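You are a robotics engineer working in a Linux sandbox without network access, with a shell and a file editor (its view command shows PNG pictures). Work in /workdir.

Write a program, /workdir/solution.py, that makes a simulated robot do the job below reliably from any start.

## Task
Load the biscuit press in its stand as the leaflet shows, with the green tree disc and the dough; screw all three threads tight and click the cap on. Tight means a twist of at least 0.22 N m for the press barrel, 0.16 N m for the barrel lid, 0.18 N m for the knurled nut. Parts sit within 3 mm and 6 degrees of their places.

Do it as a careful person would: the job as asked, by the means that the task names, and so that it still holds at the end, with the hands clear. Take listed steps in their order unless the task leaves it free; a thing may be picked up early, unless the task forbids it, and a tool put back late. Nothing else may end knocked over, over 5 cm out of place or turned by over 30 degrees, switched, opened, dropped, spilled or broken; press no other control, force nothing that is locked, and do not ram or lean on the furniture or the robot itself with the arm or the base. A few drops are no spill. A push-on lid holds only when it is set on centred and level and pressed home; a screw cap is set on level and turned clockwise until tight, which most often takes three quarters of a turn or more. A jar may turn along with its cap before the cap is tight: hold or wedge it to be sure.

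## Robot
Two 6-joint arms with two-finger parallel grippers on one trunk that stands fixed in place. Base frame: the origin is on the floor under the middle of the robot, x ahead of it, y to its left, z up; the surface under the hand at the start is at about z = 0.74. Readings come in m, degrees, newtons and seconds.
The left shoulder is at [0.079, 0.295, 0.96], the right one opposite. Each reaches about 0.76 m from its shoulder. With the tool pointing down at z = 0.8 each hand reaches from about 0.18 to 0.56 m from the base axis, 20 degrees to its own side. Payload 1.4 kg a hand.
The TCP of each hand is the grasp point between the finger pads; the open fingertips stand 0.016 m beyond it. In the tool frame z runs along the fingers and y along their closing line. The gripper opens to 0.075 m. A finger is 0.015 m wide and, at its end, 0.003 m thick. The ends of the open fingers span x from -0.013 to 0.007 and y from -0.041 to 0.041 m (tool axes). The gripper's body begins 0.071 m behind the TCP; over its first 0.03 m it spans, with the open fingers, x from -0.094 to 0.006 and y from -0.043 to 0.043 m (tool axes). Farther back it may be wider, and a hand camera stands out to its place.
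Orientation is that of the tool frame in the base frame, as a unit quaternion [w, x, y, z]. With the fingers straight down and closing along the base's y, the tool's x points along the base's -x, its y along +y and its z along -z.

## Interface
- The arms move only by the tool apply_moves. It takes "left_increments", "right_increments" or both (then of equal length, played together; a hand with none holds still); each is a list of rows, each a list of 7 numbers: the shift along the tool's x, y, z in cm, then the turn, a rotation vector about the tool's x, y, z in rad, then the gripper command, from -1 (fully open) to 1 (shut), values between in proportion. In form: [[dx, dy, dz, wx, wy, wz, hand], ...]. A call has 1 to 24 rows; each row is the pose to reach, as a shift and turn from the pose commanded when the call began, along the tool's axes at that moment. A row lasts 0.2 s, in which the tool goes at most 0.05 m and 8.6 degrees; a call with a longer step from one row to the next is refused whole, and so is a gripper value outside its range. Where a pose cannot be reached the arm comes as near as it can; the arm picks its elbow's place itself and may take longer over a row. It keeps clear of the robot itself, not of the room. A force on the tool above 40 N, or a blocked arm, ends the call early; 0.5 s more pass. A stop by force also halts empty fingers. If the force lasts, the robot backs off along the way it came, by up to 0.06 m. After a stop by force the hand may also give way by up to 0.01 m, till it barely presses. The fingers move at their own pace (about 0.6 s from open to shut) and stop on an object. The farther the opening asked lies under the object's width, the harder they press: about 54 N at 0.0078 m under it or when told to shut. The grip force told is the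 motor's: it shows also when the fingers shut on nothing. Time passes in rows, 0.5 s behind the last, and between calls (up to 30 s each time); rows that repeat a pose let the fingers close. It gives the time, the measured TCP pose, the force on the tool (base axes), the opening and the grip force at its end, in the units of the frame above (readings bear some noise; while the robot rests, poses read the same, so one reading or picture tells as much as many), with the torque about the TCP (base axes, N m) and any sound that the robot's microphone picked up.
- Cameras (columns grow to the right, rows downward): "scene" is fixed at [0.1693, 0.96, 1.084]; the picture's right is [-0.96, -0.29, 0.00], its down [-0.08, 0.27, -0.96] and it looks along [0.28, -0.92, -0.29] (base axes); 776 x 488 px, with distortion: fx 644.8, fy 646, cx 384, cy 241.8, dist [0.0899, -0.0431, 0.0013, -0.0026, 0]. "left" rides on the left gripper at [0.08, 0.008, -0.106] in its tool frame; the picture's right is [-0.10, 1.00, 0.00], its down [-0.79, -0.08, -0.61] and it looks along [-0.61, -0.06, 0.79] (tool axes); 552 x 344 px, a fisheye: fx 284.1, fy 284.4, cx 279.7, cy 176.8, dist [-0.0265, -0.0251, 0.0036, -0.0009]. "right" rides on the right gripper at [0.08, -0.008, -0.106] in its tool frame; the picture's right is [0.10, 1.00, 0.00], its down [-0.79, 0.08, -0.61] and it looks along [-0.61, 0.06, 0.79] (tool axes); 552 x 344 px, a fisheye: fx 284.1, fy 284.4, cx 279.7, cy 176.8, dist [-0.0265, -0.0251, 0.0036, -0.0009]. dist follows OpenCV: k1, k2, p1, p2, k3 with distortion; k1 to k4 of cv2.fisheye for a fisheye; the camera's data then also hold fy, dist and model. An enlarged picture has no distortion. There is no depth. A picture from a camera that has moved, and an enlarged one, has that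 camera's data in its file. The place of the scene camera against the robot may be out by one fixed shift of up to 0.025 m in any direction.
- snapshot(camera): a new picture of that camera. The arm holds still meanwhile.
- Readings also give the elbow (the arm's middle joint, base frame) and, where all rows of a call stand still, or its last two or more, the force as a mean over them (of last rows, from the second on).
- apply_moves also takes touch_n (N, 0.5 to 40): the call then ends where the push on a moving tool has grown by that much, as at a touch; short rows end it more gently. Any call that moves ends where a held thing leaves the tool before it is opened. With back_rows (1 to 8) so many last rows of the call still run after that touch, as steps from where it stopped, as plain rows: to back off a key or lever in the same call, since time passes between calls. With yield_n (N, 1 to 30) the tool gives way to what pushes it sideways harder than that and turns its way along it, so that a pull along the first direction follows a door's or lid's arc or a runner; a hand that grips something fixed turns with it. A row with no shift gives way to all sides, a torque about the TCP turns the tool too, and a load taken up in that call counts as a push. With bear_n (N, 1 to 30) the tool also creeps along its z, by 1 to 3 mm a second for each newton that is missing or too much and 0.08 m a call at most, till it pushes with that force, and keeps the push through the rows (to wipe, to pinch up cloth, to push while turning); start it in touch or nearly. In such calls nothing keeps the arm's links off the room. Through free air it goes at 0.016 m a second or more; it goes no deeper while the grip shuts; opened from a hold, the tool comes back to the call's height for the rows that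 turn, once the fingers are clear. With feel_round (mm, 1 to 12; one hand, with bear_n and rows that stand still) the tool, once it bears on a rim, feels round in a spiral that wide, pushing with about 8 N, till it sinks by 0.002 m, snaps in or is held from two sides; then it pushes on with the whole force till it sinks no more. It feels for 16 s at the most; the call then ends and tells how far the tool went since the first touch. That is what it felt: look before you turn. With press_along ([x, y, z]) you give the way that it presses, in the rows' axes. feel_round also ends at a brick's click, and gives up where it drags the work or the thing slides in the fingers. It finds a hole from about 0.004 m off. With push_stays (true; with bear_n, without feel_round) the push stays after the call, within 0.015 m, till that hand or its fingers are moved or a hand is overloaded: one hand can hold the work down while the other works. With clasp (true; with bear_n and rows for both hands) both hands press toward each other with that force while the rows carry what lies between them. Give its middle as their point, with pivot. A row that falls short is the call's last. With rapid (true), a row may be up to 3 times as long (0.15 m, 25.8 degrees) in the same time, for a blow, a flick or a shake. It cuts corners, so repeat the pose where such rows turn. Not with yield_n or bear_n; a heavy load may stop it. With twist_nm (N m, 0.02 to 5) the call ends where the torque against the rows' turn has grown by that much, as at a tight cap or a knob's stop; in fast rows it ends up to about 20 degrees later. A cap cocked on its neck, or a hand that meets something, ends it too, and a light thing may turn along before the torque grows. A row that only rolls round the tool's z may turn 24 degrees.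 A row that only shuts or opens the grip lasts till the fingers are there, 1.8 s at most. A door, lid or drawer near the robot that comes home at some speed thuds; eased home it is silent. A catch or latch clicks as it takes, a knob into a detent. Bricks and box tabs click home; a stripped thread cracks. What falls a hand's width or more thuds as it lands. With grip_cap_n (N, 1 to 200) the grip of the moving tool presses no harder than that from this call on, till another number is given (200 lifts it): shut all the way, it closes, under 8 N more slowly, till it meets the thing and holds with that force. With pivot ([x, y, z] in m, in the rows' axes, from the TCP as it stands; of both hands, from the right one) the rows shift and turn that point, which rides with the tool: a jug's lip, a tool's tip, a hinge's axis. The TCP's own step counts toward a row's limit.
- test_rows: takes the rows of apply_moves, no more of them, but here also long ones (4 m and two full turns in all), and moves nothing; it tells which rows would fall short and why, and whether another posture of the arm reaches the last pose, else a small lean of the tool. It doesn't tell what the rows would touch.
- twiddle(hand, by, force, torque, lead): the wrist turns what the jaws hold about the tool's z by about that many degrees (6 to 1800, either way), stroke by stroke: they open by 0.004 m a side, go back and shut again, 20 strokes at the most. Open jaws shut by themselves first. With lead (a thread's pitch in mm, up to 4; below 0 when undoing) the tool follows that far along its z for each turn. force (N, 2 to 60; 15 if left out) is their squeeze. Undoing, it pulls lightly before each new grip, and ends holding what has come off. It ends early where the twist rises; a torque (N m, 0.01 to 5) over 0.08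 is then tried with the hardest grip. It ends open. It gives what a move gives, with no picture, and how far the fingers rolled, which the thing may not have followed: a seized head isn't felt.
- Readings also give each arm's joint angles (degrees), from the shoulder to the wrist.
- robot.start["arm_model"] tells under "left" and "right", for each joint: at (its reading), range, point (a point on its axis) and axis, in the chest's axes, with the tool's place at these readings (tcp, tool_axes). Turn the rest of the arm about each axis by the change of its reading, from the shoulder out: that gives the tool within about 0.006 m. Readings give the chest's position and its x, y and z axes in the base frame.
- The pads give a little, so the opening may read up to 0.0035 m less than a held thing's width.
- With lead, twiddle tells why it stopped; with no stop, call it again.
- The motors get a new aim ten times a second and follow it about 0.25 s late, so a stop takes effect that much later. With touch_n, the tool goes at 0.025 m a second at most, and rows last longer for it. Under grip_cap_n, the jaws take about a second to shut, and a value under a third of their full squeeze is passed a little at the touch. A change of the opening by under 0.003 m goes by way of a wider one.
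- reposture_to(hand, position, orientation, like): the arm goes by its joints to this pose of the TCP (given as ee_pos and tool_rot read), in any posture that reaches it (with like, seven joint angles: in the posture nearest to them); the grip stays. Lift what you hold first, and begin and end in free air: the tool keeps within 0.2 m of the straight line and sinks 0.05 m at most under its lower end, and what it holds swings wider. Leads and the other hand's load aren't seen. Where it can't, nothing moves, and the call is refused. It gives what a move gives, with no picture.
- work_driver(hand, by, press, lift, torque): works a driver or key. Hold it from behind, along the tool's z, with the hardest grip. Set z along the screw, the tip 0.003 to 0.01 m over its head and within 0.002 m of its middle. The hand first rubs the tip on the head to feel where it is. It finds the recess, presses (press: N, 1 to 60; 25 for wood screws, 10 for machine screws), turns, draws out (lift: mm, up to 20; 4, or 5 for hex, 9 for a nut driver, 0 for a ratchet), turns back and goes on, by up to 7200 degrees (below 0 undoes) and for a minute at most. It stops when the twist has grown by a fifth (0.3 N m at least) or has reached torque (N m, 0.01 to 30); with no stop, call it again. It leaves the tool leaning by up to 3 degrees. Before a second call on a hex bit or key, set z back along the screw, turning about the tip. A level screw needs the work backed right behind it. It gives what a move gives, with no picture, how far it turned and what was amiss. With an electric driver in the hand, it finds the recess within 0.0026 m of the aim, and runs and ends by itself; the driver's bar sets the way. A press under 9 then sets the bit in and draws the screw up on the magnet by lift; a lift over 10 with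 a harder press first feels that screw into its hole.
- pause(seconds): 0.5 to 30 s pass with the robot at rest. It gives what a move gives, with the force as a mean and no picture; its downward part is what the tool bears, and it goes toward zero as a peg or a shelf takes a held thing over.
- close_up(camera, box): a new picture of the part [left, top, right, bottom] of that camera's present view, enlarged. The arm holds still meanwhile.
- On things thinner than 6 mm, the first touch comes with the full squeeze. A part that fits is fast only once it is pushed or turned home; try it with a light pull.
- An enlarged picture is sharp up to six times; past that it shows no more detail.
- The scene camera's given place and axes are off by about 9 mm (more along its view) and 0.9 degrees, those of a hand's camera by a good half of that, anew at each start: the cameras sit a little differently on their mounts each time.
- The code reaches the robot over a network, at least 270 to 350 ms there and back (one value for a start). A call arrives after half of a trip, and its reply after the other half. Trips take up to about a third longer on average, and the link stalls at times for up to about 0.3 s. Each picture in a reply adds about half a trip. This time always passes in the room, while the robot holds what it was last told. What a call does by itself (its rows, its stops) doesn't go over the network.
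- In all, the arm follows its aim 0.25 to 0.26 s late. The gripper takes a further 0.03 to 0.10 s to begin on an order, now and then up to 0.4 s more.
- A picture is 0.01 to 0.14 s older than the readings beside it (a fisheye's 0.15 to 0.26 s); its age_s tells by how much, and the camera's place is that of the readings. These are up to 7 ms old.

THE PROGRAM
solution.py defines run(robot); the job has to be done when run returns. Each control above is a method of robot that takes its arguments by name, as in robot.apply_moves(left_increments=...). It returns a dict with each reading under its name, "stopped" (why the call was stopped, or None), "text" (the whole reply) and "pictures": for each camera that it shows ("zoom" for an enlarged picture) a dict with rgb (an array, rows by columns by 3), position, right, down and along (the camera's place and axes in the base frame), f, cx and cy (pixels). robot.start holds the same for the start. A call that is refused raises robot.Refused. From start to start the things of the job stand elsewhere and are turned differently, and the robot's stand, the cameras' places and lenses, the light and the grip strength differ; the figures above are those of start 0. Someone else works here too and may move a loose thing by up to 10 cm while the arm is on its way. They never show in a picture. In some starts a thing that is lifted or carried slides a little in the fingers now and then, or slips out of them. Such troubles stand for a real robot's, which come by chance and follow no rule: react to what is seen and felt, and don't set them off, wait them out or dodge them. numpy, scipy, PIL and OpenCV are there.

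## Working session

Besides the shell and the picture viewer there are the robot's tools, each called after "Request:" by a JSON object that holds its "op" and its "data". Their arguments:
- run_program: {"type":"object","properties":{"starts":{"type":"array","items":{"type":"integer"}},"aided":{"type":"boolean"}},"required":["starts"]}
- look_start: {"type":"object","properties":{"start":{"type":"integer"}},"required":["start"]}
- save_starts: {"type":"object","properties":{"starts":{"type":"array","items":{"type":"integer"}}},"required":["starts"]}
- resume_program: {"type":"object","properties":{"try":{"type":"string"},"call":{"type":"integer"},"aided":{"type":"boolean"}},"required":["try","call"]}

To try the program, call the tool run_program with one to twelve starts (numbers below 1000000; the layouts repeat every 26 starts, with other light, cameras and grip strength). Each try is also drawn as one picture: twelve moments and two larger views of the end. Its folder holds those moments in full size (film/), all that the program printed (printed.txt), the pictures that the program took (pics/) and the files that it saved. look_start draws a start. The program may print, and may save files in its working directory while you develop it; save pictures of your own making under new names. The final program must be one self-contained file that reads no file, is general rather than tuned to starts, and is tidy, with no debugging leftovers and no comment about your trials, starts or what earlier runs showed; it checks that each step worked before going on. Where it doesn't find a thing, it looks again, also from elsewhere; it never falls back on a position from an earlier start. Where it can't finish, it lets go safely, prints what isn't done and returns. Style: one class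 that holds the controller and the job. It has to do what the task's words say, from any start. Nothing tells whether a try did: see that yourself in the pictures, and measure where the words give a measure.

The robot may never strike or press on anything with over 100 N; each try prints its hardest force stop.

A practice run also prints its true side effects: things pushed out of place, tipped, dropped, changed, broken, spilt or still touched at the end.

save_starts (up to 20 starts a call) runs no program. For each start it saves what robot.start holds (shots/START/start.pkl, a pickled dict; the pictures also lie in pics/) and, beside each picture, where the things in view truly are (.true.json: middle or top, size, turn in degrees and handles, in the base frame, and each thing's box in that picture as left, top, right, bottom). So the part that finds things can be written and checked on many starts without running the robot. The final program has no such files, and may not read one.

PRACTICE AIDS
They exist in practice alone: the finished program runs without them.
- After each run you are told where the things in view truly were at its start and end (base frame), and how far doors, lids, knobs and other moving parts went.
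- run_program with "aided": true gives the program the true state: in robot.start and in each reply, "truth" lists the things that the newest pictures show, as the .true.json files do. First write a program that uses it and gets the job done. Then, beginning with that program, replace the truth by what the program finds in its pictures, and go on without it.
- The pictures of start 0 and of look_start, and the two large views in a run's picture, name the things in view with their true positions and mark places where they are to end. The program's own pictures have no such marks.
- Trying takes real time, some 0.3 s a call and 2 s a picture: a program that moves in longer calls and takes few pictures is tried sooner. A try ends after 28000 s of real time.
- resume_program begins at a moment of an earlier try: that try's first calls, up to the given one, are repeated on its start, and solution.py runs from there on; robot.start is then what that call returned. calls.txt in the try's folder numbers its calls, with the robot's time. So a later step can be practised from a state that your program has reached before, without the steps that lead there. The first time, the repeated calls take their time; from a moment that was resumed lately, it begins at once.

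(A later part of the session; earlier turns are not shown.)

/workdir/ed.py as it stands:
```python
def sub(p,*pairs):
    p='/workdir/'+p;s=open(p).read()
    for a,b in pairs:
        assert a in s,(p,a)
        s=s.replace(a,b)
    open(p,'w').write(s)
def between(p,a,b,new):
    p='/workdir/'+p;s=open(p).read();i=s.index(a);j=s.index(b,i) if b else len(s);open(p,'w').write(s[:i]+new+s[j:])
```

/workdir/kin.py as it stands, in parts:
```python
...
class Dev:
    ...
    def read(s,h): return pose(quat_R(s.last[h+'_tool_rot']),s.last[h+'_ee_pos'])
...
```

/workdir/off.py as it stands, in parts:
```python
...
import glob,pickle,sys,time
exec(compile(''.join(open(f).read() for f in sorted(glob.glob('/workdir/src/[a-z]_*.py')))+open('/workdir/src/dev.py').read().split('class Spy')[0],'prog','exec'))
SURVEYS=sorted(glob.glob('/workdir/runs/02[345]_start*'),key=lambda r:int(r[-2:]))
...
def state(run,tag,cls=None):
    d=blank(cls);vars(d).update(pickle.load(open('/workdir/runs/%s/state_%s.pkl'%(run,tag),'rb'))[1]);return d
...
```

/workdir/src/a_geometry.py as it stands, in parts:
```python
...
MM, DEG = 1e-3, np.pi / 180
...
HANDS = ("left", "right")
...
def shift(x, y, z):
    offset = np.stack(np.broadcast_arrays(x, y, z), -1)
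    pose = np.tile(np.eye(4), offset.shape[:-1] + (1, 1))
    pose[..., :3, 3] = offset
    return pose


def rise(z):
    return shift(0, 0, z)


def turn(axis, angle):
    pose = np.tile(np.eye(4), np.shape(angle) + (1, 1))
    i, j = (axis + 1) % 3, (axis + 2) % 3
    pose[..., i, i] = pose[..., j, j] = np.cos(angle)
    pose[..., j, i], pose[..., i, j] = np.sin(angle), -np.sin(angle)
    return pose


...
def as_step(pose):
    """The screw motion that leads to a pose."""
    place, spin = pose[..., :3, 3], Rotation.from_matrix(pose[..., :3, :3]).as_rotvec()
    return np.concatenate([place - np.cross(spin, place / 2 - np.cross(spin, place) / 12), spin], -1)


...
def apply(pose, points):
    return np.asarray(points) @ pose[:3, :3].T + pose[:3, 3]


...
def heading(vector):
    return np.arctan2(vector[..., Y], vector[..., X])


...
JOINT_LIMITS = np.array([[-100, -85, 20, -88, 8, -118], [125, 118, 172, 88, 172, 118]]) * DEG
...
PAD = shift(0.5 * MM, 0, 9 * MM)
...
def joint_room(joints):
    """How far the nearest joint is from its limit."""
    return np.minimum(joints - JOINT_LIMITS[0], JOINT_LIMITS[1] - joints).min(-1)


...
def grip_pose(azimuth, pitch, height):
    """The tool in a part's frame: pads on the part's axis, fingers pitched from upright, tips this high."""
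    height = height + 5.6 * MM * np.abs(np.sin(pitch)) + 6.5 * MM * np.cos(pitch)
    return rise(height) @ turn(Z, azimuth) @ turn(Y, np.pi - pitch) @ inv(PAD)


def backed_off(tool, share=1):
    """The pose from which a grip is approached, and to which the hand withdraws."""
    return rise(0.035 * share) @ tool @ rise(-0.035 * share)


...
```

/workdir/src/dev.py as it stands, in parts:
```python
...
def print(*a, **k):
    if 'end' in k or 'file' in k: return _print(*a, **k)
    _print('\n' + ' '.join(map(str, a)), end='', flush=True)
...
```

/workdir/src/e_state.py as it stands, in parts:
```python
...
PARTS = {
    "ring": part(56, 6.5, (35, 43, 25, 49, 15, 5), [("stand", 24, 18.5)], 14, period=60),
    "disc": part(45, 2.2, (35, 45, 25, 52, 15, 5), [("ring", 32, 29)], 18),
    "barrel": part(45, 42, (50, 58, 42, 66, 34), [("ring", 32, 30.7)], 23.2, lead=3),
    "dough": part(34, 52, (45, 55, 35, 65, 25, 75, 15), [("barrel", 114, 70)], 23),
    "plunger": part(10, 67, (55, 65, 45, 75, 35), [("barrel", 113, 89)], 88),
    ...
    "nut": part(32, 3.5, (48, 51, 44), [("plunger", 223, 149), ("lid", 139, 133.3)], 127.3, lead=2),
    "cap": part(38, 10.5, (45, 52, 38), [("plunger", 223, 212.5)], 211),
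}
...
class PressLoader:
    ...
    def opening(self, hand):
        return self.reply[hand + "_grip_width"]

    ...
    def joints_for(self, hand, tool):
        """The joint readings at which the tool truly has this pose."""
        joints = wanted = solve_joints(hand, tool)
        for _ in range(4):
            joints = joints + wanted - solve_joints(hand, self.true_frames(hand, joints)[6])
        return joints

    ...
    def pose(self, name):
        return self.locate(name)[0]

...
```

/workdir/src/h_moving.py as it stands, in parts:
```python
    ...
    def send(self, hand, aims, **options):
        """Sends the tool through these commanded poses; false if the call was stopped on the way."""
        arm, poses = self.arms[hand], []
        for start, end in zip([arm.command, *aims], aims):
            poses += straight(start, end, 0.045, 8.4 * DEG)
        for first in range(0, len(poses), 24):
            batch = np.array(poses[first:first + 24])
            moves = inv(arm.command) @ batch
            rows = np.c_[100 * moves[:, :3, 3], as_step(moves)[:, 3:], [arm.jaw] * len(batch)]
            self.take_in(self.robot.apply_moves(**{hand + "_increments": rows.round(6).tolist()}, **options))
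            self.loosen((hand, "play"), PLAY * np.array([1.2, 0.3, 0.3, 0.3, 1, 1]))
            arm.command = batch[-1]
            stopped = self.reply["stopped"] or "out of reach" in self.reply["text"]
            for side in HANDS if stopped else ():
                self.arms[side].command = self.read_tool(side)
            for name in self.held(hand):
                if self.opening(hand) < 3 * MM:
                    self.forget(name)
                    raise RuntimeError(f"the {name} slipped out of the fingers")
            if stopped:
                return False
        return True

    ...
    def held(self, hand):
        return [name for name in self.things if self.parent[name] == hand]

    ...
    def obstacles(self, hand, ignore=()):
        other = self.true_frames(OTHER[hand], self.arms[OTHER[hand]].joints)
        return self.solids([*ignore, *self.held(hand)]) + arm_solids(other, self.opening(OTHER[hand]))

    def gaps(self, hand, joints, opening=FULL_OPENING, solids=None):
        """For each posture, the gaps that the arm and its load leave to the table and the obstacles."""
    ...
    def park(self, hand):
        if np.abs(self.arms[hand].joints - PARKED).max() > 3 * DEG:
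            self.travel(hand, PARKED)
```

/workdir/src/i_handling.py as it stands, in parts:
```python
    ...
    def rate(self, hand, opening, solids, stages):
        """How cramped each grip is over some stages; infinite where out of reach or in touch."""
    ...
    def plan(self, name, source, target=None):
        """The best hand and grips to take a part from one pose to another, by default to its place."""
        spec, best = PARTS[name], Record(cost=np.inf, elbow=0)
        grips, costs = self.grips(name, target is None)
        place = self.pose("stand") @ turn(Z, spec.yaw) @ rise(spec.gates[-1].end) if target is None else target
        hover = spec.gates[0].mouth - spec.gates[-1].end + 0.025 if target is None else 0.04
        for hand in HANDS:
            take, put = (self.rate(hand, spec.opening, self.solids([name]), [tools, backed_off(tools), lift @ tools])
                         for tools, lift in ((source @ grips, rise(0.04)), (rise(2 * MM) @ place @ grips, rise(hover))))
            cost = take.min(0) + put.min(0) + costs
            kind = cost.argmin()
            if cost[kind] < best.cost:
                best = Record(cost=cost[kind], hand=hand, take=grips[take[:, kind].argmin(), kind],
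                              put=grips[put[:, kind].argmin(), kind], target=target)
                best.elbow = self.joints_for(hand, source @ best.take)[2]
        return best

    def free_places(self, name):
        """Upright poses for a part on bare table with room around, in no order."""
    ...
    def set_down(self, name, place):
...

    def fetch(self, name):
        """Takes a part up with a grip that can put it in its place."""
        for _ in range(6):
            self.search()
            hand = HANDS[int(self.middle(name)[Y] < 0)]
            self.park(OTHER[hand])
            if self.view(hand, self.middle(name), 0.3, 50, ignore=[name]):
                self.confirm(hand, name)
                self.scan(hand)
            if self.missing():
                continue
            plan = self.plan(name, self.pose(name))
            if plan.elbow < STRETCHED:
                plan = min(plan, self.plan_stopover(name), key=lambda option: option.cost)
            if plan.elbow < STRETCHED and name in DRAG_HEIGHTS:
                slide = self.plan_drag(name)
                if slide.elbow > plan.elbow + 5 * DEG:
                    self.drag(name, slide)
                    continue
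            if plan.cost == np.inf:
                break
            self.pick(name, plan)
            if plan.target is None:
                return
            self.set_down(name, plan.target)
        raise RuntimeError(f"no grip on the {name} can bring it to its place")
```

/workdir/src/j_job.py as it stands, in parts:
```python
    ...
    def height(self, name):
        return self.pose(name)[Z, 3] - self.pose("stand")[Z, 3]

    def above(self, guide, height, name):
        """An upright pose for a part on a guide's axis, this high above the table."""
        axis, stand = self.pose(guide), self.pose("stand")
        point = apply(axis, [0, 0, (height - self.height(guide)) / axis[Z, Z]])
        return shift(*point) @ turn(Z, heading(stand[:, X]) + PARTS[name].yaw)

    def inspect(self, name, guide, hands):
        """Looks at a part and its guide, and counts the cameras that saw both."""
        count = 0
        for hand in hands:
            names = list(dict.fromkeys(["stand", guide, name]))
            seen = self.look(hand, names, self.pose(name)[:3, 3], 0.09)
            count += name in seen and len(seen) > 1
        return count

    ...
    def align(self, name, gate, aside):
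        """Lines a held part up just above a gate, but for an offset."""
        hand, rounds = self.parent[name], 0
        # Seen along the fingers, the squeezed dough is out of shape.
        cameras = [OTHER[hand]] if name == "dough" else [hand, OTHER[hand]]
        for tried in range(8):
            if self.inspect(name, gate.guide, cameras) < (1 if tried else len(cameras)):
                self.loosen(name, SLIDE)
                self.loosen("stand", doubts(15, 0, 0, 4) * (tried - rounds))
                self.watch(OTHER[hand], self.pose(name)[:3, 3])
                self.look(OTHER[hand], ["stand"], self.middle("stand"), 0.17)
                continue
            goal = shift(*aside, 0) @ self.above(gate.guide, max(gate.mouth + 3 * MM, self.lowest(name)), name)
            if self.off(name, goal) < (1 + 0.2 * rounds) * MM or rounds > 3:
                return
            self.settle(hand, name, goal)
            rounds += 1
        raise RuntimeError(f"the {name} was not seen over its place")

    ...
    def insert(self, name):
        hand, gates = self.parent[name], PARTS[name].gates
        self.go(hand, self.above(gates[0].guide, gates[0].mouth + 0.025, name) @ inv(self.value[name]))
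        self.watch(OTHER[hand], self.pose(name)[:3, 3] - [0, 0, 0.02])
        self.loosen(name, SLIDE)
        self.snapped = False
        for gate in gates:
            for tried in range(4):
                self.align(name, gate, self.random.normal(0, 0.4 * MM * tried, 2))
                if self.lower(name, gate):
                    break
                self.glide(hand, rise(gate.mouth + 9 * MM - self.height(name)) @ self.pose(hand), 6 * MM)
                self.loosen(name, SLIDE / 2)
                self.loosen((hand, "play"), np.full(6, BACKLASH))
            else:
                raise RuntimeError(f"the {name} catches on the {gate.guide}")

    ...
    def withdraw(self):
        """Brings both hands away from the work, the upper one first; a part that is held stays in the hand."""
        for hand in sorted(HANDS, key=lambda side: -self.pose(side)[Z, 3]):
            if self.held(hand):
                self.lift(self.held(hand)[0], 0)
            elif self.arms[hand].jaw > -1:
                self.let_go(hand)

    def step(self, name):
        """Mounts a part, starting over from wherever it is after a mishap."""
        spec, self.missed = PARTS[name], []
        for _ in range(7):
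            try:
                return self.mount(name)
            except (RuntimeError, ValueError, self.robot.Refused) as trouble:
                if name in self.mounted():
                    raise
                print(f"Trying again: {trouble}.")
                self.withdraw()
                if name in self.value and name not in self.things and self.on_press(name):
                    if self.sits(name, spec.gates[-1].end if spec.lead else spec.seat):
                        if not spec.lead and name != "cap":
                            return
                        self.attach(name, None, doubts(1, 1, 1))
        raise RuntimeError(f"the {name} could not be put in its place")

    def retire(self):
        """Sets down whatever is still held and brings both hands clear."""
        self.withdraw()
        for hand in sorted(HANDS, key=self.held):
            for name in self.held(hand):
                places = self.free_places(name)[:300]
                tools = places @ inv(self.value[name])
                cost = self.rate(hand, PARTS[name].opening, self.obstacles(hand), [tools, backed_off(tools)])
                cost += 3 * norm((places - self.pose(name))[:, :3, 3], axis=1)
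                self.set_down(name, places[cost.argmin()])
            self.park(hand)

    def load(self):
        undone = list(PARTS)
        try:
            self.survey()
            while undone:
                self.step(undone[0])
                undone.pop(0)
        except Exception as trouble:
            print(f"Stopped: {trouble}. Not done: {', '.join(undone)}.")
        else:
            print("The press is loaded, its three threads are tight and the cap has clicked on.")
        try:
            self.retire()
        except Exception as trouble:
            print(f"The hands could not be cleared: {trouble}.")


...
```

```bash
cd /workdir && cat > c51.py <<'E'
from off import *
d=state('043_start102','nut_held')
n='nut';h='left';g=PARTS[n].gates[0]
print('grip',as_step(inv(PAD) @ d.value[n] @ d.plan_used.put @ PAD)*U)
for up in (25,15,8,3,-30,-90):
    q=d.joints_for(h,d.above(g.guide,g.mouth+up*MM,n)@inv(d.value[n]));print(up,q/DEG,joint_room(q)/DEG,d.gaps(h,q[None],.03).min())
print(JOINT_LIMITS/DEG if not isinstance(JOINT_LIMITS,tuple) else np.array(JOINT_LIMITS)/DEG)
d=state('043_start102','nut')
for n,zs in (('nut',(248,226,133)),('cap',(248,226,212)),('bar',(248,226,121)),('lid',(248,226,110))):
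  for h in HANDS:
    for pitch in (44,48,51,54,57,60,66,72):
        az=np.arange(0,360,5)*DEG
        qs=np.array([d.joints_for(h,d.pose('stand')@grip_pose(az,pitch*DEG,z*MM+PARTS[n].grip)) for z in zs])
        room=joint_room(qs).min(0);k=np.minimum(room,qs[:,:,2].min(0)-20*DEG).argmax()
        print(n,h,pitch,'az',az[k]/DEG,'room %.1f'%(room[k]/DEG),(qs[:,k]/DEG).round().tolist())
E
export OMP_NUM_THREADS=1 OPENBLAS_NUM_THREADS=1; python3 c51.py; sed -n 20,250p src/a_geometry.py
```

```text
grip [ 1.67 -0.    0.61 -0.    0.05  0.  ]
25 [23.92 60.8  19.09 51.55 87.1   3.04] -0.9140125355157512 0.024404233321547508
15 [23.93 57.   28.91 45.53 87.1   3.04] 8.907159237949784 0.014949345029890537
8 [23.93 55.57 33.29 42.58 87.1   3.04] 13.287254774167362 0.008532704785466194
3 [23.93 54.82 35.87 40.75 87.11  3.04] 15.86643256958897 0.004969603382050991
-30 [23.94 52.53 47.7  31.2  87.12  3.05] 27.701452911074583 0.004375268705189228
-90 [23.96 53.41 59.75 18.27 87.14  3.05] 39.75442115410942 0.00020730029791593552
[[-100.  -85.   20.  -88.    8. -118.]
 [ 125.  118.  172.   88.  172.  118.]]
nut left 44 az 29.999999999999996 room -147.4 [[32.0, 134.0, -124.0, 178.0, 133.0, 102.0], [32.0, 137.0, -125.0, 177.0, 133.0, 102.0], [32.0, 145.0, -127.0, 171.0, 133.0, 102.0]]
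nut left 48 az 25.0 room -139.7 [[33.0, 131.0, -116.0, 170.0, 137.0, 97.0], [33.0, 133.0, -117.0, 169.0, 137.0, 97.0], [33.0, 142.0, -120.0, 163.0, 137.0, 97.0]]
nut left 51 az 300.0 room 3.3 [[24.0, 59.0, 23.0, 49.0, 87.0, 3.0], [24.0, 54.0, 38.0, 40.0, 87.0, 3.0], [24.0, 53.0, 60.0, 18.0, 87.0, 3.0]]
nut left 54 az 300.0 room 20.8 [[24.0, 51.0, 41.0, 37.0, 87.0, 3.0], [24.0, 49.0, 49.0, 31.0, 87.0, 3.0], [24.0, 51.0, 67.0, 11.0, 87.0, 3.0]]
nut left 57 az 300.0 room 30.8 [[24.0, 46.0, 51.0, 28.0, 87.0, 3.0], [24.0, 46.0, 57.0, 23.0, 87.0, 3.0], [24.0, 49.0, 72.0, 4.0, 87.0, 3.0]]
nut left 60 az 300.0 room 38.6 [[24.0, 43.0, 59.0, 21.0, 87.0, 3.0], [24.0, 43.0, 64.0, 16.0, 87.0, 3.0], [24.0, 48.0, 77.0, -2.0, 87.0, 3.0]]
nut left 66 az 300.0 room 50.7 [[24.0, 39.0, 71.0, 7.0, 87.0, 3.0], [24.0, 40.0, 75.0, 2.0, 87.0, 3.0], [24.0, 47.0, 85.0, -15.0, 87.0, 3.0]]
nut left 72 az 300.0 room 60.1 [[24.0, 36.0, 80.0, -6.0, 87.0, 4.0], [24.0, 38.0, 83.0, -10.0, 87.0, 4.0], [24.0, 47.0, 91.0, -27.0, 87.0, 4.0]]
nut right 44 az 55.0 room -6.2 [[22.0, 65.0, 14.0, 80.0, 49.0, -61.0], [22.0, 67.0, 14.0, 78.0, 49.0, -61.0], [22.0, 75.0, 14.0, 70.0, 49.0, -61.0]]
nut right 48 az 55.0 room -6.2 [[21.0, 65.0, 14.0, 77.0, 45.0, -60.0], [21.0, 67.0, 14.0, 75.0, 45.0, -60.0], [21.0, 76.0, 14.0, 67.0, 45.0, -60.0]]
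nut right 51 az 55.0 room -6.2 [[21.0, 66.0, 14.0, 75.0, 42.0, -59.0], [21.0, 68.0, 14.0, 73.0, 42.0, -59.0], [21.0, 76.0, 14.0, 65.0, 42.0, -59.0]]
nut right 54 az 355.0 room 1.4 [[30.0, 61.0, 21.0, 43.0, 89.0, -1.0], [30.0, 56.0, 36.0, 34.0, 89.0, -1.0], [30.0, 55.0, 58.0, 12.0, 89.0, -1.0]]
nut right 57 az 355.0 room 19.9 [[30.0, 52.0, 40.0, 30.0, 89.0, -1.0], [30.0, 51.0, 47.0, 24.0, 89.0, -1.0], [30.0, 53.0, 64.0, 5.0, 89.0, -1.0]]
nut right 60 az 355.0 room 29.9 [[30.0, 48.0, 50.0, 22.0, 89.0, -1.0], [30.0, 48.0, 56.0, 16.0, 89.0, -1.0], [30.0, 52.0, 70.0, -2.0, 89.0, -1.0]]
nut right 66 az 355.0 room 43.8 [[30.0, 43.0, 64.0, 7.0, 90.0, -1.0], [30.0, 43.0, 68.0, 2.0, 90.0, -1.0], [30.0, 50.0, 78.0, -15.0, 90.0, -1.0]]
nut right 72 az 355.0 room 53.9 [[30.0, 40.0, 74.0, -6.0, 90.0, -1.0], [30.0, 41.0, 77.0, -11.0, 90.0, -1.0], [30.0, 49.0, 85.0, -27.0, 90.0, -1.0]]
cap left 44 az 25.0 room -144.7 [[32.0, 133.0, -123.0, 174.0, 133.0, 95.0], [32.0, 135.0, -124.0, 173.0, 133.0, 95.0], [32.0, 137.0, -125.0, 172.0, 133.0, 95.0]]
cap left 48 az 25.0 room -136.9 [[33.0, 130.0, -115.0, 171.0, 137.0, 97.0], [33.0, 132.0, -116.0, 169.0, 137.0, 97.0], [33.0, 133.0, -117.0, 169.0, 137.0, 97.0]]
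cap left 51 az 300.0 room -7.5 [[24.0, 63.0, 13.0, 56.0, 87.0, 3.0], [24.0, 55.0, 34.0, 42.0, 87.0, 3.0], [24.0, 53.0, 40.0, 38.0, 87.0, 3.0]]
cap left 54 az 300.0 room 17.6 [[24.0, 52.0, 38.0, 39.0, 87.0, 3.0], [24.0, 50.0, 46.0, 33.0, 87.0, 3.0], [24.0, 49.0, 51.0, 29.0, 87.0, 3.0]]
cap left 57 az 300.0 room 28.6 [[24.0, 47.0, 49.0, 30.0, 87.0, 3.0], [24.0, 46.0, 55.0, 25.0, 87.0, 3.0], [24.0, 46.0, 58.0, 21.0, 87.0, 3.0]]
cap left 60 az 300.0 room 36.8 [[24.0, 43.0, 57.0, 22.0, 87.0, 3.0], [24.0, 43.0, 62.0, 17.0, 87.0, 3.0], [24.0, 43.0, 65.0, 14.0, 87.0, 3.0]]
cap left 66 az 300.0 room 49.4 [[24.0, 39.0, 69.0, 8.0, 87.0, 3.0], [24.0, 39.0, 73.0, 4.0, 87.0, 3.0], [24.0, 40.0, 76.0, 1.0, 87.0, 3.0]]
cap left 72 az 300.0 room 59.0 [[24.0, 36.0, 79.0, -5.0, 87.0, 4.0], [24.0, 37.0, 82.0, -9.0, 87.0, 4.0], [24.0, 38.0, 84.0, -12.0, 87.0, 4.0]]
cap right 44 az 25.0 room -6.2 [[25.0, 63.0, 14.0, 64.0, 66.0, -27.0], [25.0, 65.0, 14.0, 62.0, 66.0, -27.0], [25.0, 66.0, 14.0, 61.0, 66.0, -27.0]]
cap right 48 az 29.999999999999996 room -6.2 [[24.0, 64.0, 14.0, 62.0, 60.0, -31.0], [24.0, 66.0, 14.0, 60.0, 60.0, -31.0], [24.0, 67.0, 14.0, 58.0, 60.0, -31.0]]
cap right 51 az 29.999999999999996 room -6.2 [[23.0, 64.0, 14.0, 59.0, 58.0, -30.0], [23.0, 66.0, 14.0, 56.0, 58.0, -30.0], [23.0, 67.0, 14.0, 55.0, 58.0, -30.0]]
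cap right 54 az 29.999999999999996 room -6.2 [[23.0, 64.0, 14.0, 55.0, 57.0, -29.0], [23.0, 66.0, 14.0, 53.0, 57.0, -29.0], [23.0, 68.0, 14.0, 52.0, 57.0, -29.0]]
cap right 57 az 355.0 room 16.8 [[30.0, 53.0, 37.0, 33.0, 89.0, -1.0], [30.0, 51.0, 45.0, 26.0, 89.0, -1.0], [30.0, 51.0, 49.0, 22.0, 89.0, -1.0]]
cap right 60 az 355.0 room 27.7 [[30.0, 48.0, 48.0, 23.0, 89.0, -1.0], [30.0, 48.0, 54.0, 18.0, 89.0, -1.0], [30.0, 48.0, 57.0, 15.0, 89.0, -1.0]]
cap right 66 az 355.0 room 42.4 [[30.0, 43.0, 62.0, 8.0, 90.0, -1.0], [30.0, 43.0, 67.0, 4.0, 90.0, -1.0], [30.0, 44.0, 69.0, 1.0, 90.0, -1.0]]
cap right 72 az 355.0 room 52.8 [[30.0, 40.0, 73.0, -5.0, 90.0, -1.0], [30.0, 41.0, 76.0, -9.0, 90.0, -1.0], [30.0, 41.0, 78.0, -12.0, 90.0, -1.0]]
bar left 44 az 29.999999999999996 room -147.6 [[32.0, 135.0, -124.0, 178.0, 133.0, 102.0], [32.0, 137.0, -125.0, 177.0, 133.0, 102.0], [32.0, 147.0, -128.0, 170.0, 133.0, 102.0]]
bar left 48 az 25.0 room -140.0 [[33.0, 131.0, -116.0, 170.0, 137.0, 97.0], [33.0, 133.0, -117.0, 169.0, 137.0, 97.0], [33.0, 143.0, -120.0, 162.0, 137.0, 97.0]]
bar left 51 az 300.0 room 4.3 [[24.0, 58.0, 24.0, 49.0, 87.0, 3.0], [24.0, 54.0, 38.0, 40.0, 87.0, 3.0], [24.0, 54.0, 62.0, 15.0, 87.0, 3.0]]
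bar left 54 az 300.0 room 21.2 [[24.0, 51.0, 41.0, 37.0, 87.0, 3.0], [24.0, 49.0, 49.0, 30.0, 87.0, 3.0], [24.0, 52.0, 68.0, 9.0, 87.0, 3.0]]
bar left 57 az 300.0 room 31.1 [[24.0, 46.0, 51.0, 28.0, 87.0, 3.0], [24.0, 46.0, 57.0, 23.0, 87.0, 3.0], [24.0, 50.0, 73.0, 2.0, 87.0, 3.0]]
bar left 60 az 300.0 room 38.9 [[24.0, 43.0, 59.0, 20.0, 87.0, 3.0], [24.0, 43.0, 64.0, 15.0, 87.0, 3.0], [24.0, 49.0, 78.0, -4.0, 87.0, 3.0]]
bar left 66 az 300.0 room 50.9 [[24.0, 39.0, 71.0, 7.0, 87.0, 3.0], [24.0, 40.0, 75.0, 2.0, 87.0, 3.0], [24.0, 48.0, 85.0, -17.0, 87.0, 3.0]]
bar left 72 az 295.0 room 59.4 [[22.0, 37.0, 80.0, -6.0, 81.0, 1.0], [22.0, 38.0, 83.0, -10.0, 81.0, 1.0], [22.0, 48.0, 91.0, -29.0, 81.0, 1.0]]
bar right 44 az 59.99999999999999 room -6.2 [[22.0, 65.0, 14.0, 84.0, 47.0, -67.0], [22.0, 67.0, 14.0, 82.0, 47.0, -67.0], [22.0, 77.0, 14.0, 73.0, 47.0, -67.0]]
bar right 48 az 55.0 room -6.2 [[21.0, 66.0, 14.0, 77.0, 45.0, -60.0], [21.0, 67.0, 14.0, 75.0, 45.0, -60.0], [21.0, 77.0, 14.0, 66.0, 45.0, -60.0]]
bar right 51 az 29.999999999999996 room -6.2 [[23.0, 65.0, 14.0, 58.0, 58.0, -30.0], [23.0, 67.0, 14.0, 56.0, 58.0, -30.0], [23.0, 74.0, 21.0, 41.0, 58.0, -30.0]]
bar right 54 az 355.0 room 2.7 [[30.0, 60.0, 23.0, 43.0, 89.0, -1.0], [30.0, 55.0, 37.0, 33.0, 89.0, -1.0], [30.0, 56.0, 60.0, 10.0, 89.0, -1.0]]
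bar right 57 az 355.0 room 20.3 [[30.0, 52.0, 40.0, 30.0, 89.0, -1.0], [30.0, 51.0, 48.0, 24.0, 89.0, -1.0], [30.0, 54.0, 66.0, 3.0, 89.0, -1.0]]
bar right 60 az 355.0 room 30.2 [[30.0, 48.0, 50.0, 21.0, 89.0, -1.0], [30.0, 48.0, 56.0, 16.0, 89.0, -1.0], [30.0, 53.0, 71.0, -4.0, 89.0, -1.0]]
bar right 66 az 355.0 room 44.0 [[30.0, 43.0, 64.0, 7.0, 90.0, -1.0], [30.0, 43.0, 68.0, 2.0, 90.0, -1.0], [30.0, 51.0, 79.0, -17.0, 90.0, -1.0]]
bar right 72 az 355.0 room 54.1 [[30.0, 40.0, 74.0, -7.0, 90.0, -1.0], [30.0, 41.0, 77.0, -11.0, 90.0, -1.0], [30.0, 51.0, 85.0, -29.0, 90.0, -1.0]]
lid left 44 az 29.999999999999996 room -147.5 [[32.0, 133.0, -123.0, 179.0, 133.0, 102.0], [32.0, 135.0, -124.0, 178.0, 133.0, 102.0], [32.0, 146.0, -128.0, 170.0, 133.0, 102.0]]
lid left 48 az 25.0 room -139.9 [[33.0, 129.0, -115.0, 171.0, 137.0, 97.0], [33.0, 131.0, -116.0, 170.0, 137.0, 97.0], [33.0, 143.0, -120.0, 162.0, 137.0, 97.0]]
lid left 51 az 300.0 room -58.9 [[24.0, 88.0, -39.0, 83.0, 87.0, 3.0], [24.0, 57.0, 29.0, 46.0, 87.0, 3.0], [24.0, 54.0, 62.0, 16.0, 87.0, 3.0]]
lid left 54 az 300.0 room 13.2 [[24.0, 53.0, 33.0, 42.0, 87.0, 3.0], [24.0, 50.0, 44.0, 35.0, 87.0, 3.0], [24.0, 52.0, 67.0, 9.0, 87.0, 3.0]]
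lid left 57 az 300.0 room 25.8 [[24.0, 47.0, 46.0, 32.0, 87.0, 3.0], [24.0, 46.0, 53.0, 26.0, 87.0, 3.0], [24.0, 50.0, 73.0, 3.0, 87.0, 3.0]]
lid left 60 az 300.0 room 34.6 [[24.0, 44.0, 55.0, 24.0, 87.0, 3.0], [24.0, 43.0, 60.0, 19.0, 87.0, 3.0], [24.0, 49.0, 77.0, -4.0, 87.0, 3.0]]
lid left 66 az 300.0 room 47.7 [[24.0, 39.0, 68.0, 10.0, 87.0, 3.0], [24.0, 39.0, 72.0, 5.0, 87.0, 3.0], [24.0, 48.0, 85.0, -16.0, 87.0, 3.0]]
lid left 72 az 300.0 room 57.7 [[24.0, 36.0, 78.0, -3.0, 87.0, 4.0], [24.0, 37.0, 81.0, -7.0, 87.0, 4.0], [24.0, 48.0, 91.0, -28.0, 87.0, 4.0]]
lid right 44 az 55.0 room -6.2 [[22.0, 64.0, 14.0, 81.0, 49.0, -61.0], [22.0, 66.0, 14.0, 79.0, 49.0, -61.0], [22.0, 76.0, 14.0, 69.0, 49.0, -61.0]]
lid right 48 az 20.0 room -6.2 [[25.0, 63.0, 14.0, 59.0, 68.0, -22.0], [25.0, 65.0, 14.0, 57.0, 68.0, -22.0], [25.0, 70.0, 27.0, 38.0, 68.0, -22.0]]
lid right 51 az 25.0 room -6.2 [[24.0, 63.0, 14.0, 57.0, 62.0, -25.0], [24.0, 65.0, 14.0, 55.0, 62.0, -25.0], [24.0, 67.0, 34.0, 33.0, 62.0, -25.0]]
lid right 54 az 25.0 room -6.2 [[24.0, 63.0, 14.0, 54.0, 61.0, -24.0], [24.0, 66.0, 14.0, 52.0, 61.0, -24.0], [24.0, 63.0, 44.0, 24.0, 61.0, -24.0]]
lid right 57 az 355.0 room 12.6 [[30.0, 54.0, 33.0, 36.0, 89.0, -1.0], [30.0, 52.0, 43.0, 28.0, 89.0, -1.0], [30.0, 54.0, 65.0, 4.0, 89.0, -1.0]]
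lid right 60 az 355.0 room 25.1 [[30.0, 49.0, 45.0, 26.0, 89.0, -1.0], [30.0, 48.0, 52.0, 20.0, 89.0, -1.0], [30.0, 52.0, 70.0, -3.0, 89.0, -1.0]]
lid right 66 az 355.0 room 40.6 [[30.0, 43.0, 61.0, 10.0, 90.0, -1.0], [30.0, 43.0, 65.0, 5.0, 90.0, -1.0], [30.0, 51.0, 79.0, -16.0, 90.0, -1.0]]
lid right 72 az 355.0 room 51.5 [[30.0, 39.0, 71.0, -3.0, 90.0, -1.0], [30.0, 40.0, 75.0, -8.0, 90.0, -1.0], [30.0, 50.0, 85.0, -28.0, 90.0, -1.0]]
OTHER = {"left": "right", "right": "left"}
SIDE = {"left": -1, "right": 1}
TABLE = 0.74


# ------------------------------------------------------------------------------------------ poses

def shift(x, y, z):
    offset = np.stack(np.broadcast_arrays(x, y, z), -1)
    pose = np.tile(np.eye(4), offset.shape[:-1] + (1, 1))
    pose[..., :3, 3] = offset
    return pose


def rise(z):
    return shift(0, 0, z)


def turn(axis, angle):
    pose = np.tile(np.eye(4), np.shape(angle) + (1, 1))
    i, j = (axis + 1) % 3, (axis + 2) % 3
    pose[..., i, i] = pose[..., j, j] = np.cos(angle)
    pose[..., j, i], pose[..., i, j] = np.sin(angle), -np.sin(angle)
    return pose


def as_pose(step):
    """The pose that a screw motion leads to, given as a shift and a rotation vector."""
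    way, spin = np.array(step, float).reshape(2, 3)
    pose = shift(*way + np.cross(spin, way / 2 + np.cross(spin, way) / 6))
    pose[:3, :3] = cv2.Rodrigues(spin)[0]
    return pose


def as_step(pose):
    """The screw motion that leads to a pose."""
    place, spin = pose[..., :3, 3], Rotation.from_matrix(pose[..., :3, :3]).as_rotvec()
    return np.concatenate([place - np.cross(spin, place / 2 - np.cross(spin, place) / 12), spin], -1)


def straight(start, end, pace, turn_pace):
    """Poses that lead from one pose to another in even steps of at most these sizes."""
    step = as_step(inv(start) @ end)
    count = int(max(norm(step[:3]) / pace, norm(step[3:]) / turn_pace)) + 1
    return [start @ as_pose(step * k / count) for k in range(1, count)] + [end]


def apply(pose, points):
    return np.asarray(points) @ pose[:3, :3].T + pose[:3, 3]


def adjoint(pose):
    """Maps a small step in a pose's own axes to the same motion about the origin."""
    out = np.kron(np.eye(2), pose[:3, :3])
    out[:3, 3:] = np.cross(pose[:3, 3], pose[:3, :3].T).T
    return out


def wrap(angle, period=2 * np.pi):
    return (angle + period / 2) % period - period / 2


def heading(vector):
    return np.arctan2(vector[..., Y], vector[..., X])


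def lean(pose):
    return np.arccos(np.clip(pose[..., Z, Z], -1, 1))


def steps(start, end, pace):
    return np.linspace(start, end, int(abs(end - start) / pace) + 2)[1:]


def eased(path):
    """A row of points, without its first, in steps that begin and end gently."""
    count = len(path) + 1
    marks = np.cumsum(np.minimum(np.minimum(np.arange(1, count + 1) / 2, np.arange(count, 0, -1) / 4), 1))
    return np.array([np.interp(marks, np.linspace(0, marks[-1], len(path)), column) for column in path.T]).T


def grid(*axes):
    return [values.ravel() for values in np.meshgrid(*axes, indexing="ij")]


# ------------------------------------------------------------------------------------------- arms

JOINT_AXES = (Z, Y, Y, Y, X, Z)
JOINT_ZEROS = np.array([0, 0, 0, 0, 90, 0]) * DEG
JOINT_LIMITS = np.array([[-100, -85, 20, -88, 8, -118], [125, 118, 172, 88, 172, 118]]) * DEG
LINKS = np.array([[20, 0, 0], [0, 0, 264], [-60, 0, 245], [0, 0, 74.1], [0, 0, 0], [44, 0, 166.2]]) * MM
STRETCHED = 38 * DEG  # with its elbow straighter than this the arm sways and holds its height poorly
PARKED = np.array([-15, -30, 115, 55, 90, 0]) * DEG
ARM_WEIGHTS = [(2, rise(0), 11.8), (3, rise(0), 7.8), (4, rise(0), 4.9), (6, shift(-0.044, 0, -0.1), 9.8)]
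FULL_OPENING = 0.075
PAD = shift(0.5 * MM, 0, 9 * MM)
# Sections of a finger in mm: z, back edge, inner face and outer face. Its front is flat.
FINGER = np.array([[-62, -94, 3.9, 24.6], [-50.4, -64.5, 3.2, 23.7], [-11.7, -29.8, 0.83, 7.54],
                   [1.7, -17.7, 0, 5.13], [15.5, -5.25, 0, 2.64]])
FINGER_FRONT = 6.1


def shoulder(hand):
    return np.array([0.06, -0.3 * SIDE[hand], 0.96])


def joint_signs(hand):
    return np.array([SIDE[hand], 1, 1, 1, SIDE[hand], SIDE[hand]])


def frames(hand, joints, flaws=None):
    """The frames of the six joints and of the tool; flaws are small errors ahead of each joint."""
    angles = (joints - JOINT_ZEROS) * joint_signs(hand)
    chain = [shift(*shoulder(hand))]
    for i, axis in enumerate(JOINT_AXES):
        if flaws is not None:
            chain[i] = chain[i] @ flaws[i]
        chain.append(chain[i] @ turn(axis, angles[..., i]) @ shift(*LINKS[i]))
    return chain


def solve_joints(hand, tool):
    """Inverse kinematics. A pose out of reach gives a stretched elbow, which is past its limit."""
    wrist = (tool @ np.append(-LINKS[5], 1))[..., :3] - shoulder(hand)
    swing = heading(wrist)
    local = turn(Z, -swing) @ tool
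    pitch = np.arctan2(local[..., X, Z], local[..., Z, Z])
    out = norm(wrist[..., :2], axis=-1) - LINKS[0, X] - LINKS[3, Z] * np.sin(pitch)
    up = wrist[..., Z] - LINKS[3, Z] * np.cos(pitch)
    upper, fore = norm(LINKS[1:3], axis=1)
    bend = np.arccos(np.clip((out ** 2 + up ** 2 - upper ** 2 - fore ** 2) / (2 * upper * fore), -1, 1))
    lift = np.arctan2(out, up) - np.arctan2(fore * np.sin(bend), upper + fore * np.cos(bend))
    elbow = bend - np.arctan2(LINKS[2, X], LINKS[2, Z])
    angles = [swing, lift, elbow, wrap(pitch - lift - elbow), -np.arcsin(np.clip(local[..., Y, Z], -1, 1)),
              np.arctan2(local[..., Y, X], local[..., Y, Y])]
    return np.stack(angles, -1) * joint_signs(hand) + JOINT_ZEROS


def joint_room(joints):
    """How far the nearest joint is from its limit."""
    return np.minimum(joints - JOINT_LIMITS[0], JOINT_LIMITS[1] - joints).min(-1)


def joint_loads(hand, joints, weights):
    """The torque on each joint from weights, each given as (frame, place in that frame, newtons)."""
    chain, loads = frames(hand, joints), np.zeros(np.shape(joints))
    for (i, axis), (link, place, weight) in product(enumerate(JOINT_AXES), weights):
        if link > i:
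            moment = np.cross((chain[link] @ place - chain[i])[..., :3, 3], [0, 0, -weight])
            loads[..., i] += (moment * chain[i][..., :3, axis]).sum(-1)
    return loads * joint_signs(hand)


def grip_pose(azimuth, pitch, height):
    """The tool in a part's frame: pads on the part's axis, fingers pitched from upright, tips this high."""
    height = height + 5.6 * MM * np.abs(np.sin(pitch)) + 6.5 * MM * np.cos(pitch)
    return rise(height) @ turn(Z, azimuth) @ turn(Y, np.pi - pitch) @ inv(PAD)


def backed_off(tool, share=1):
    """The pose from which a grip is approached, and to which the hand withdraws."""
    return rise(0.035 * share) @ tool @ rise(-0.035 * share)


def hand_balls(opening):
    """Balls (x, y, z, radius) that cover the gripper and its camera, in the tool's frame."""
    balls = []
    for z in (14, 8, 0, -10, -22, -35, -48, -60):
        back, inner, outer = (np.interp(z, FINGER[:, 0], FINGER[:, k]) for k in (1, 2, 3))
        radius = (outer - inner) / 2
        for x, side in product(np.linspace(back + radius, FINGER_FRONT - radius, 2 if z > 5 else 4), (-1, 1)):
            balls.append([x, side * (opening / MM / 2 + inner + radius), z, radius])
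    balls += [[x, y, -72, 8] for x, y in product(range(-86, 0, 14), (-10, 0, 10))]
    balls += [[x, y, -86, 20] for x, y in product((-74, -44, -14), (-32, 0, 32))]
    balls += [[-44, 0, z, 40] for z in (-115, -145, -175)]
    balls += [[15, 0, -119, 14], [50, 0, -119, 16]]
    balls += [[89 - 3 * ahead, y, -118 + 4 * ahead, 14] for ahead, y in product((-1, 1), (-10, 10))]
    return np.array(balls) * MM


def carried(frame, balls):
    return balls[:, :3] @ np.swapaxes(frame[..., :3, :3], -1, -2) + frame[..., None, :3, 3]


def arm_gaps(chain, tool_balls, solids):
    """The gaps from an arm with these frames to the table, to each solid and to its own upper arm."""
    forearm = np.array([[0, 0, z, 38] for z in range(-200, 1, 40)]) * MM
    wrist = np.array([[-35, 0, -37, 36], [-45, 0, 0, 40]]) * MM
    centres = [carried(chain[3], forearm), carried(chain[4], wrist), carried(chain[6], tool_balls)]
    room = clearance(np.concatenate(centres, -2), np.r_[forearm, wrist, tool_balls][:, 3], solids)
    own = clearance(carried(inv(chain[2]) @ chain[6], tool_balls), tool_balls[:, 3], [(np.eye(4), post(50, -300, 40))])
    return np.concatenate([room, own[..., 1:]], -1)


def arm_solids(chain, opening):
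    """Roomy solids round an arm that stands still."""
    return [(chain[2], post(60, -300, 55)), (chain[3], post(55, -290, 50)),
            (chain[4] @ shift(-0.025, 0, 0), block(70, 50, -80, 45, 40)),
            (chain[6] @ shift(-0.044, 0, 0), block(60, 72, -170, -40, 20)),
            (chain[6] @ shift(-0.02, 0, 0), block(32, opening / MM / 2 + 22, -40, 20, 10)),
            (chain[6] @ shift(0.055, 0, 0), block(62, 30, -145, -92, 10))]


# ----------------------------------------------------------------------------------------- solids

def block(half_x, half_y, bottom, top, corner=1):
    """An upright block with rounded corners, given in mm."""
    return np.array([half_x, half_y, bottom, top, corner]) * MM


def post(radius, bottom, top):
    return block(radius, radius, bottom, top, radius)


def clearance(centres, radii, solids):
    """For each set of balls, its gap to the table and to each of the placed solids."""
    gaps = [(centres[..., Z] - TABLE - radii).min(-1)]
    points = centres.reshape(-1, 3).T.astype(np.float32)
    for pose, solid in solids:
        half_x, half_y, bottom, top, corner = solid.tolist()
        into = inv(pose).astype(np.float32)
        x, y, z = into[:3, :3] @ points + into[:3, 3:]
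        x, y = np.abs(x) - half_x + corner, np.abs(y) - half_y + corner
        side = np.sqrt(np.maximum(x, 0) ** 2 + np.maximum(y, 0) ** 2) + np.minimum(np.maximum(x, y), 0) - corner
        up = np.abs(z - (bottom + top) / 2) - (top - bottom) / 2
        away = np.sqrt(np.maximum(side, 0) ** 2 + np.maximum(up, 0) ** 2) + np.minimum(np.maximum(side, up), 0)
        gaps.append((away.reshape(centres.shape[:-1]) - radii).min(-1))
    return np.stack(gaps, -1)
```

```bash
cd /workdir && cat src/b_shapes.py | sed -n 50,116p; cat > /tmp/p.py <<'E'
from ed import *
between('src/j_job.py','    def above(','    def inspect(','''    def above(self, gate, height, name):
        """The pose of a held part on the axis of a gate, this high above the table. It is upright, but where
        there is room and the arm would be stretched, it tips a little."""
        axis, stand, hold = self.pose(gate.guide), self.pose("stand"), self.value[name]
        point = apply(axis, [0, 0, (height - self.height(gate.guide)) / axis[Z, Z]])
        room = height > gate.mouth + 0.02 or (name in ("bar", "nut") and gate.guide == "plunger")
        tools = (shift(*point) @ turn(Z, heading(stand[:, X]) + PARTS[name].yaw) @ inv(hold)
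                 @ PAD @ turn(Y, -np.arange(9 if room else 1) * DEG) @ inv(PAD))
        return tools[np.minimum(self.joints_for(self.parent[name], tools)[:, 2], 48 * DEG).argmax()] @ hold

''')
import re
s=open('src/j_job.py').read().replace('self.above(gate.guide,','self.above(gate,').replace('self.above(gates[0].guide,','self.above(gates[0],');open('src/j_job.py','w').write(s)
sub('src/dev.py',('self.above(gate.guide,','self.above(gate,'))
sub('src/i_handling.py',("spec.gates[-1].end + 0.025 if target","spec.gates[-1].end + 0.012 if target"),
("    def fetch(self, name):",'''    def put_aside(self, hand):
        """Sets what a hand holds down on a free place nearby."""
        for name in self.held(hand):
            places = self.free_places(name)[:300]
            tools = places @ inv(self.value[name])
            cost = self.rate(hand, PARTS[name].opening, self.obstacles(hand), [rise(3 * MM) @ tools, backed_off(tools)])
            self.set_down(name, places[np.argmin(cost + 3 * norm((places - self.pose(name))[:, :3, 3], axis=1))])

    def fetch(self, name):'''))
between('src/j_job.py','    def retire(','    def load(','''    def retire(self):
        """Sets down whatever is still held and brings both hands clear."""
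        self.withdraw()
        for hand in sorted(HANDS, key=self.held):
            self.put_aside(hand)
            self.park(hand)

''')
sub('src/j_job.py',("""                print(f"Trying again: {trouble}.")
                self.withdraw()""","""                print(f"Trying again: {trouble}.")
                self.retire()"""))
sub('src/h_moving.py',('if self.opening(hand) < 3 * MM:','if self.opening(hand) < 3 * MM or "left the tool" in self.reply["text"]:'))
sub('src/e_state.py',('(45, 52, 38)','(45, 52, 38, 53.5)'))
E
PYTHONPATH=. python3 /tmp/p.py; cat e5.py; cat c21.py; export OMP_NUM_THREADS=1 OPENBLAS_NUM_THREADS=1; python3 c21.py 24 21 25
```

```text
                  np.r_[ahead[1:], here[1:]].ravel()]
    return Record(edges=points[edges], one=one, other=other, sharp=sharp, faces=points[faces if opaque else faces[:0]])


def lathe(profile, creases=(), opaque=True):
    return loft([circle(radius, z) for radius, z in profile], creases, opaque)


def puck(radius, height, bevel):
    return lathe([(0, 0), (radius - bevel, 0), (radius, bevel), (radius, height - bevel), (radius - bevel, height),
                  (0, height)])


def tapered_box(sections):
    """A mesh through rectangles, each given as (x0, x1, y0, y1, z)."""
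    rings = [np.array([[x1, y0, z], [x1, y1, z], [x0, y1, z], [x0, y0, z]]) for x0, x1, y0, y1, z in sections]
    return loft([np.tile(rings[0].mean(0), (4, 1)), *rings, np.tile(rings[-1].mean(0), (4, 1))])


def joined(*meshes):
    return Record(**{key: np.concatenate([vars(mesh)[key] for mesh in meshes]) for key in vars(meshes[0])})


def fingers_mesh(opening):
    half = opening / MM / 2
    return joined(*(tapered_box([(back, FINGER_FRONT, *sorted([side * (half + inner), side * (half + outer)]), z)
                                 for z, back, inner, outer in FINGER]) for side in (-1, 1)))


PALM = tapered_box([(-94, 6, -43, 43, -100), (-94, 6, -70, 70, -58)])
DISC = puck(22.5, 5, 0.6)
MESHES = {
    "stand": loft([circle(0, 0), oblong(64.7, 64.7, 4.9, 0), oblong(68, 68, 8.2, 3.3), oblong(68, 68, 8.2, 22.1),
                   oblong(67.4, 67.4, 7.6, 23.4), oblong(66.1, 66.1, 6.3, 24), circle(45, 24), hexagon(30.05, 24),
                   hexagon(28.67, 22.2), hexagon(28.67, 14), circle(0, 14)], creases=(7, 8, 9)),
    "ring": loft([circle(19, 3.6), circle(19, 0), hexagon(27.5, 0), hexagon(27.85, 1), hexagon(27.85, 18),
                  circle(24.7, 18), circle(23.4, 16.9), circle(23.4, 3.6), circle(19, 3.6), circle(19, 0)],
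                 creases=(4, 5, 6, 8)),
    "disc": DISC, "heart": DISC, "star": DISC,
    "barrel": joined(lathe([(22.1, 70.4), (22.85, 70.4), (22.85, 77.1), (22.1, 77.1)], creases=(1, 2)),
                     lathe([(20, 0), (22.4, 0), (22.1, 90), (20.9, 90), (20.9, 80)], creases=(2, 3), opaque=False)),
    "dough": puck(18, 65, 2.7),
    "plunger": lathe([(0, 0), (18.4, 0), (19.4, 1), (19.4, 8), (18.9, 8.5), (4.95, 8.5), (4.95, 133), (3.6, 135),
                      (0, 135)]),
    "lid": lathe([(0, 0), (27.35, 0), (27.35, 12.8), (26.4, 14.7), (8.8, 14.7), (8.8, 34), (7.8, 35), (5.4, 35),
                  (5.4, 15), (0, 15)], creases=(7,)),
    "bar": loft([circle(9.5, 9), circle(9.5, 0), bar_outline(1, 0), bar_outline(0, 1.5), bar_outline(0, 7.5),
                 bar_outline(1, 9), circle(9.5, 9), circle(9.5, 0)], creases=(6,)),
    "nut": lathe([(9.4, 12), (9.4, 0), (15.3, 0), (16.2, 1), (16.2, 11), (15.3, 12), (9.4, 12), (9.4, 0)],
                 creases=(5, 6)),
    "cap": lathe([(0, 0), (11.9, 0), (11.9, 11.9), (17.8, 11.9), (18.9, 14.2), (18.9, 22), (15, 26), (0, 26)]),
    "coaster": puck(44, 6, 1),
}
SOLIDS = {
    "stand": [block(68, 68, 0, 24, 8)], "ring": [post(29, 0, 18)],
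    "disc": [post(22.5, 0, 5)], "heart": [post(22.5, 0, 5)], "star": [post(22.5, 0, 5)],
    "barrel": [post(22.8, 0, 90)], "dough": [post(18, 0, 65)], "plunger": [post(19.4, 0, 9), post(5, 0, 135)],
    "lid": [post(27.4, 0, 15), post(8.8, 0, 35)], "bar": [post(19, 0, 9), block(55, 11, 0, 9, 9)],
    "nut": [post(16.2, 0, 12)], "cap": [post(12, 0, 12), post(19, 12, 26)], "coaster": [post(44, 0, 6)],
    "disc rest": [block(115, 32, 0, 18)], "leaflet": [block(215, 193 - 48 * k, 0, 66 * k + 50) for k in range(4)],
}
ROBOT_BODY = [(np.eye(4), block(155, 435, 780, 885)), (np.eye(4), post(80, 0, 1600)),
              *((shift(*shoulder(hand)), post(70, -100, 50)) for hand in HANDS)]
HEIGHT = {name: max(solid[3] for solid in solids) for name, solids in SOLIDS.items()}
RADIUS = {name: norm(mesh.edges - [0, 0, HEIGHT[name] / 2], axis=2).max() for name, mesh in MESHES.items()}


RESUME=('039_start90','bar')
def experiment(d):
    d.verbose = True; drag = d.drag; count = []
    def limited(*a):
        count.append(1); assert len(count) < 3; drag(*a)
    d.drag = limited
    d.fetch('bar'); d.verbose = False
    d.retire()
from off import *
from multiprocessing import Pool
L=pickle.load(open('layouts.pkl','rb'));A=pickle.load(open('arms.pkl','rb'))
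def setup(k):
    d=blank();d.bare=L[k][1];d.value.update(A[k])
    for n,p in L[k][0].items(): d.assume(n,p,doubts(1,1,1))
    return d
def one(k):
    d=setup(k)
    s='%2d %s '%(k,d.pose('stand')[:2,3])
    for n in PARTS:
        t=time.time();p=d.plan(n,d.pose(n))
        if p.elbow<STRETCHED:
            p=min(p,d.plan_stopover(n),key=lambda o:o.cost);s+='VIA%s%.0fs '%(p.target[:2,3] if p.cost<np.inf and p.target is not None else '',time.time()-t)
        if p.elbow<STRETCHED and n in DRAG_HEIGHTS:
            t=time.time();g=d.plan_drag(n)
            s+='DRAG %.1f '%g.cost+('%s %s at %s q%s way%s %.0fs '%(g.hand[0],'%.0f'%(180-lean(g.touch)/DEG),((g.touch@PAD)[:3,3]*1e3).round(),(d.joints_for(g.hand,d.pose(n)@g.touch)/DEG).round(),(g.way[:2,3]*1e3).round(),time.time()-t) if g.cost<np.inf else '')
        if p.cost==np.inf: s+=n+':-------- '
        else:
            e=[d.joints_for(p.hand,T)[2]/DEG for T in (d.pose(n)@p.take,(d.pose('stand')@turn(Z,PARTS[n].yaw)@rise(PARTS[n].seat) if p.target is None else p.target)@p.put)]
            if p.cost>5 or p.target is not None or min(e)<48: s+='%s:%s%2.0f/%3.1f '%(n[:4],p.hand[0],180-lean(p.put)/DEG,p.cost)+('J3 %.0f,%.0f '%tuple(e) if min(e)<48 else '')
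        d.assume(n,rise(PARTS[n].seat)@turn(Z,90*DEG*(n=='bar')),doubts(1,1,1),'stand')
    return s
if __name__=='__main__':
    with Pool() as p: print('\n'.join(x for x in p.map(one,[int(a) for a in sys.argv[1:]] or range(26),1) if ':' in x))
24 [0.63 0.03] VIA[0.51 0.22]6s bar:r51/14.4 
25 [0.54 0.04] VIA[ 0.57 -0.13]12s bar:r35/6.7 
```

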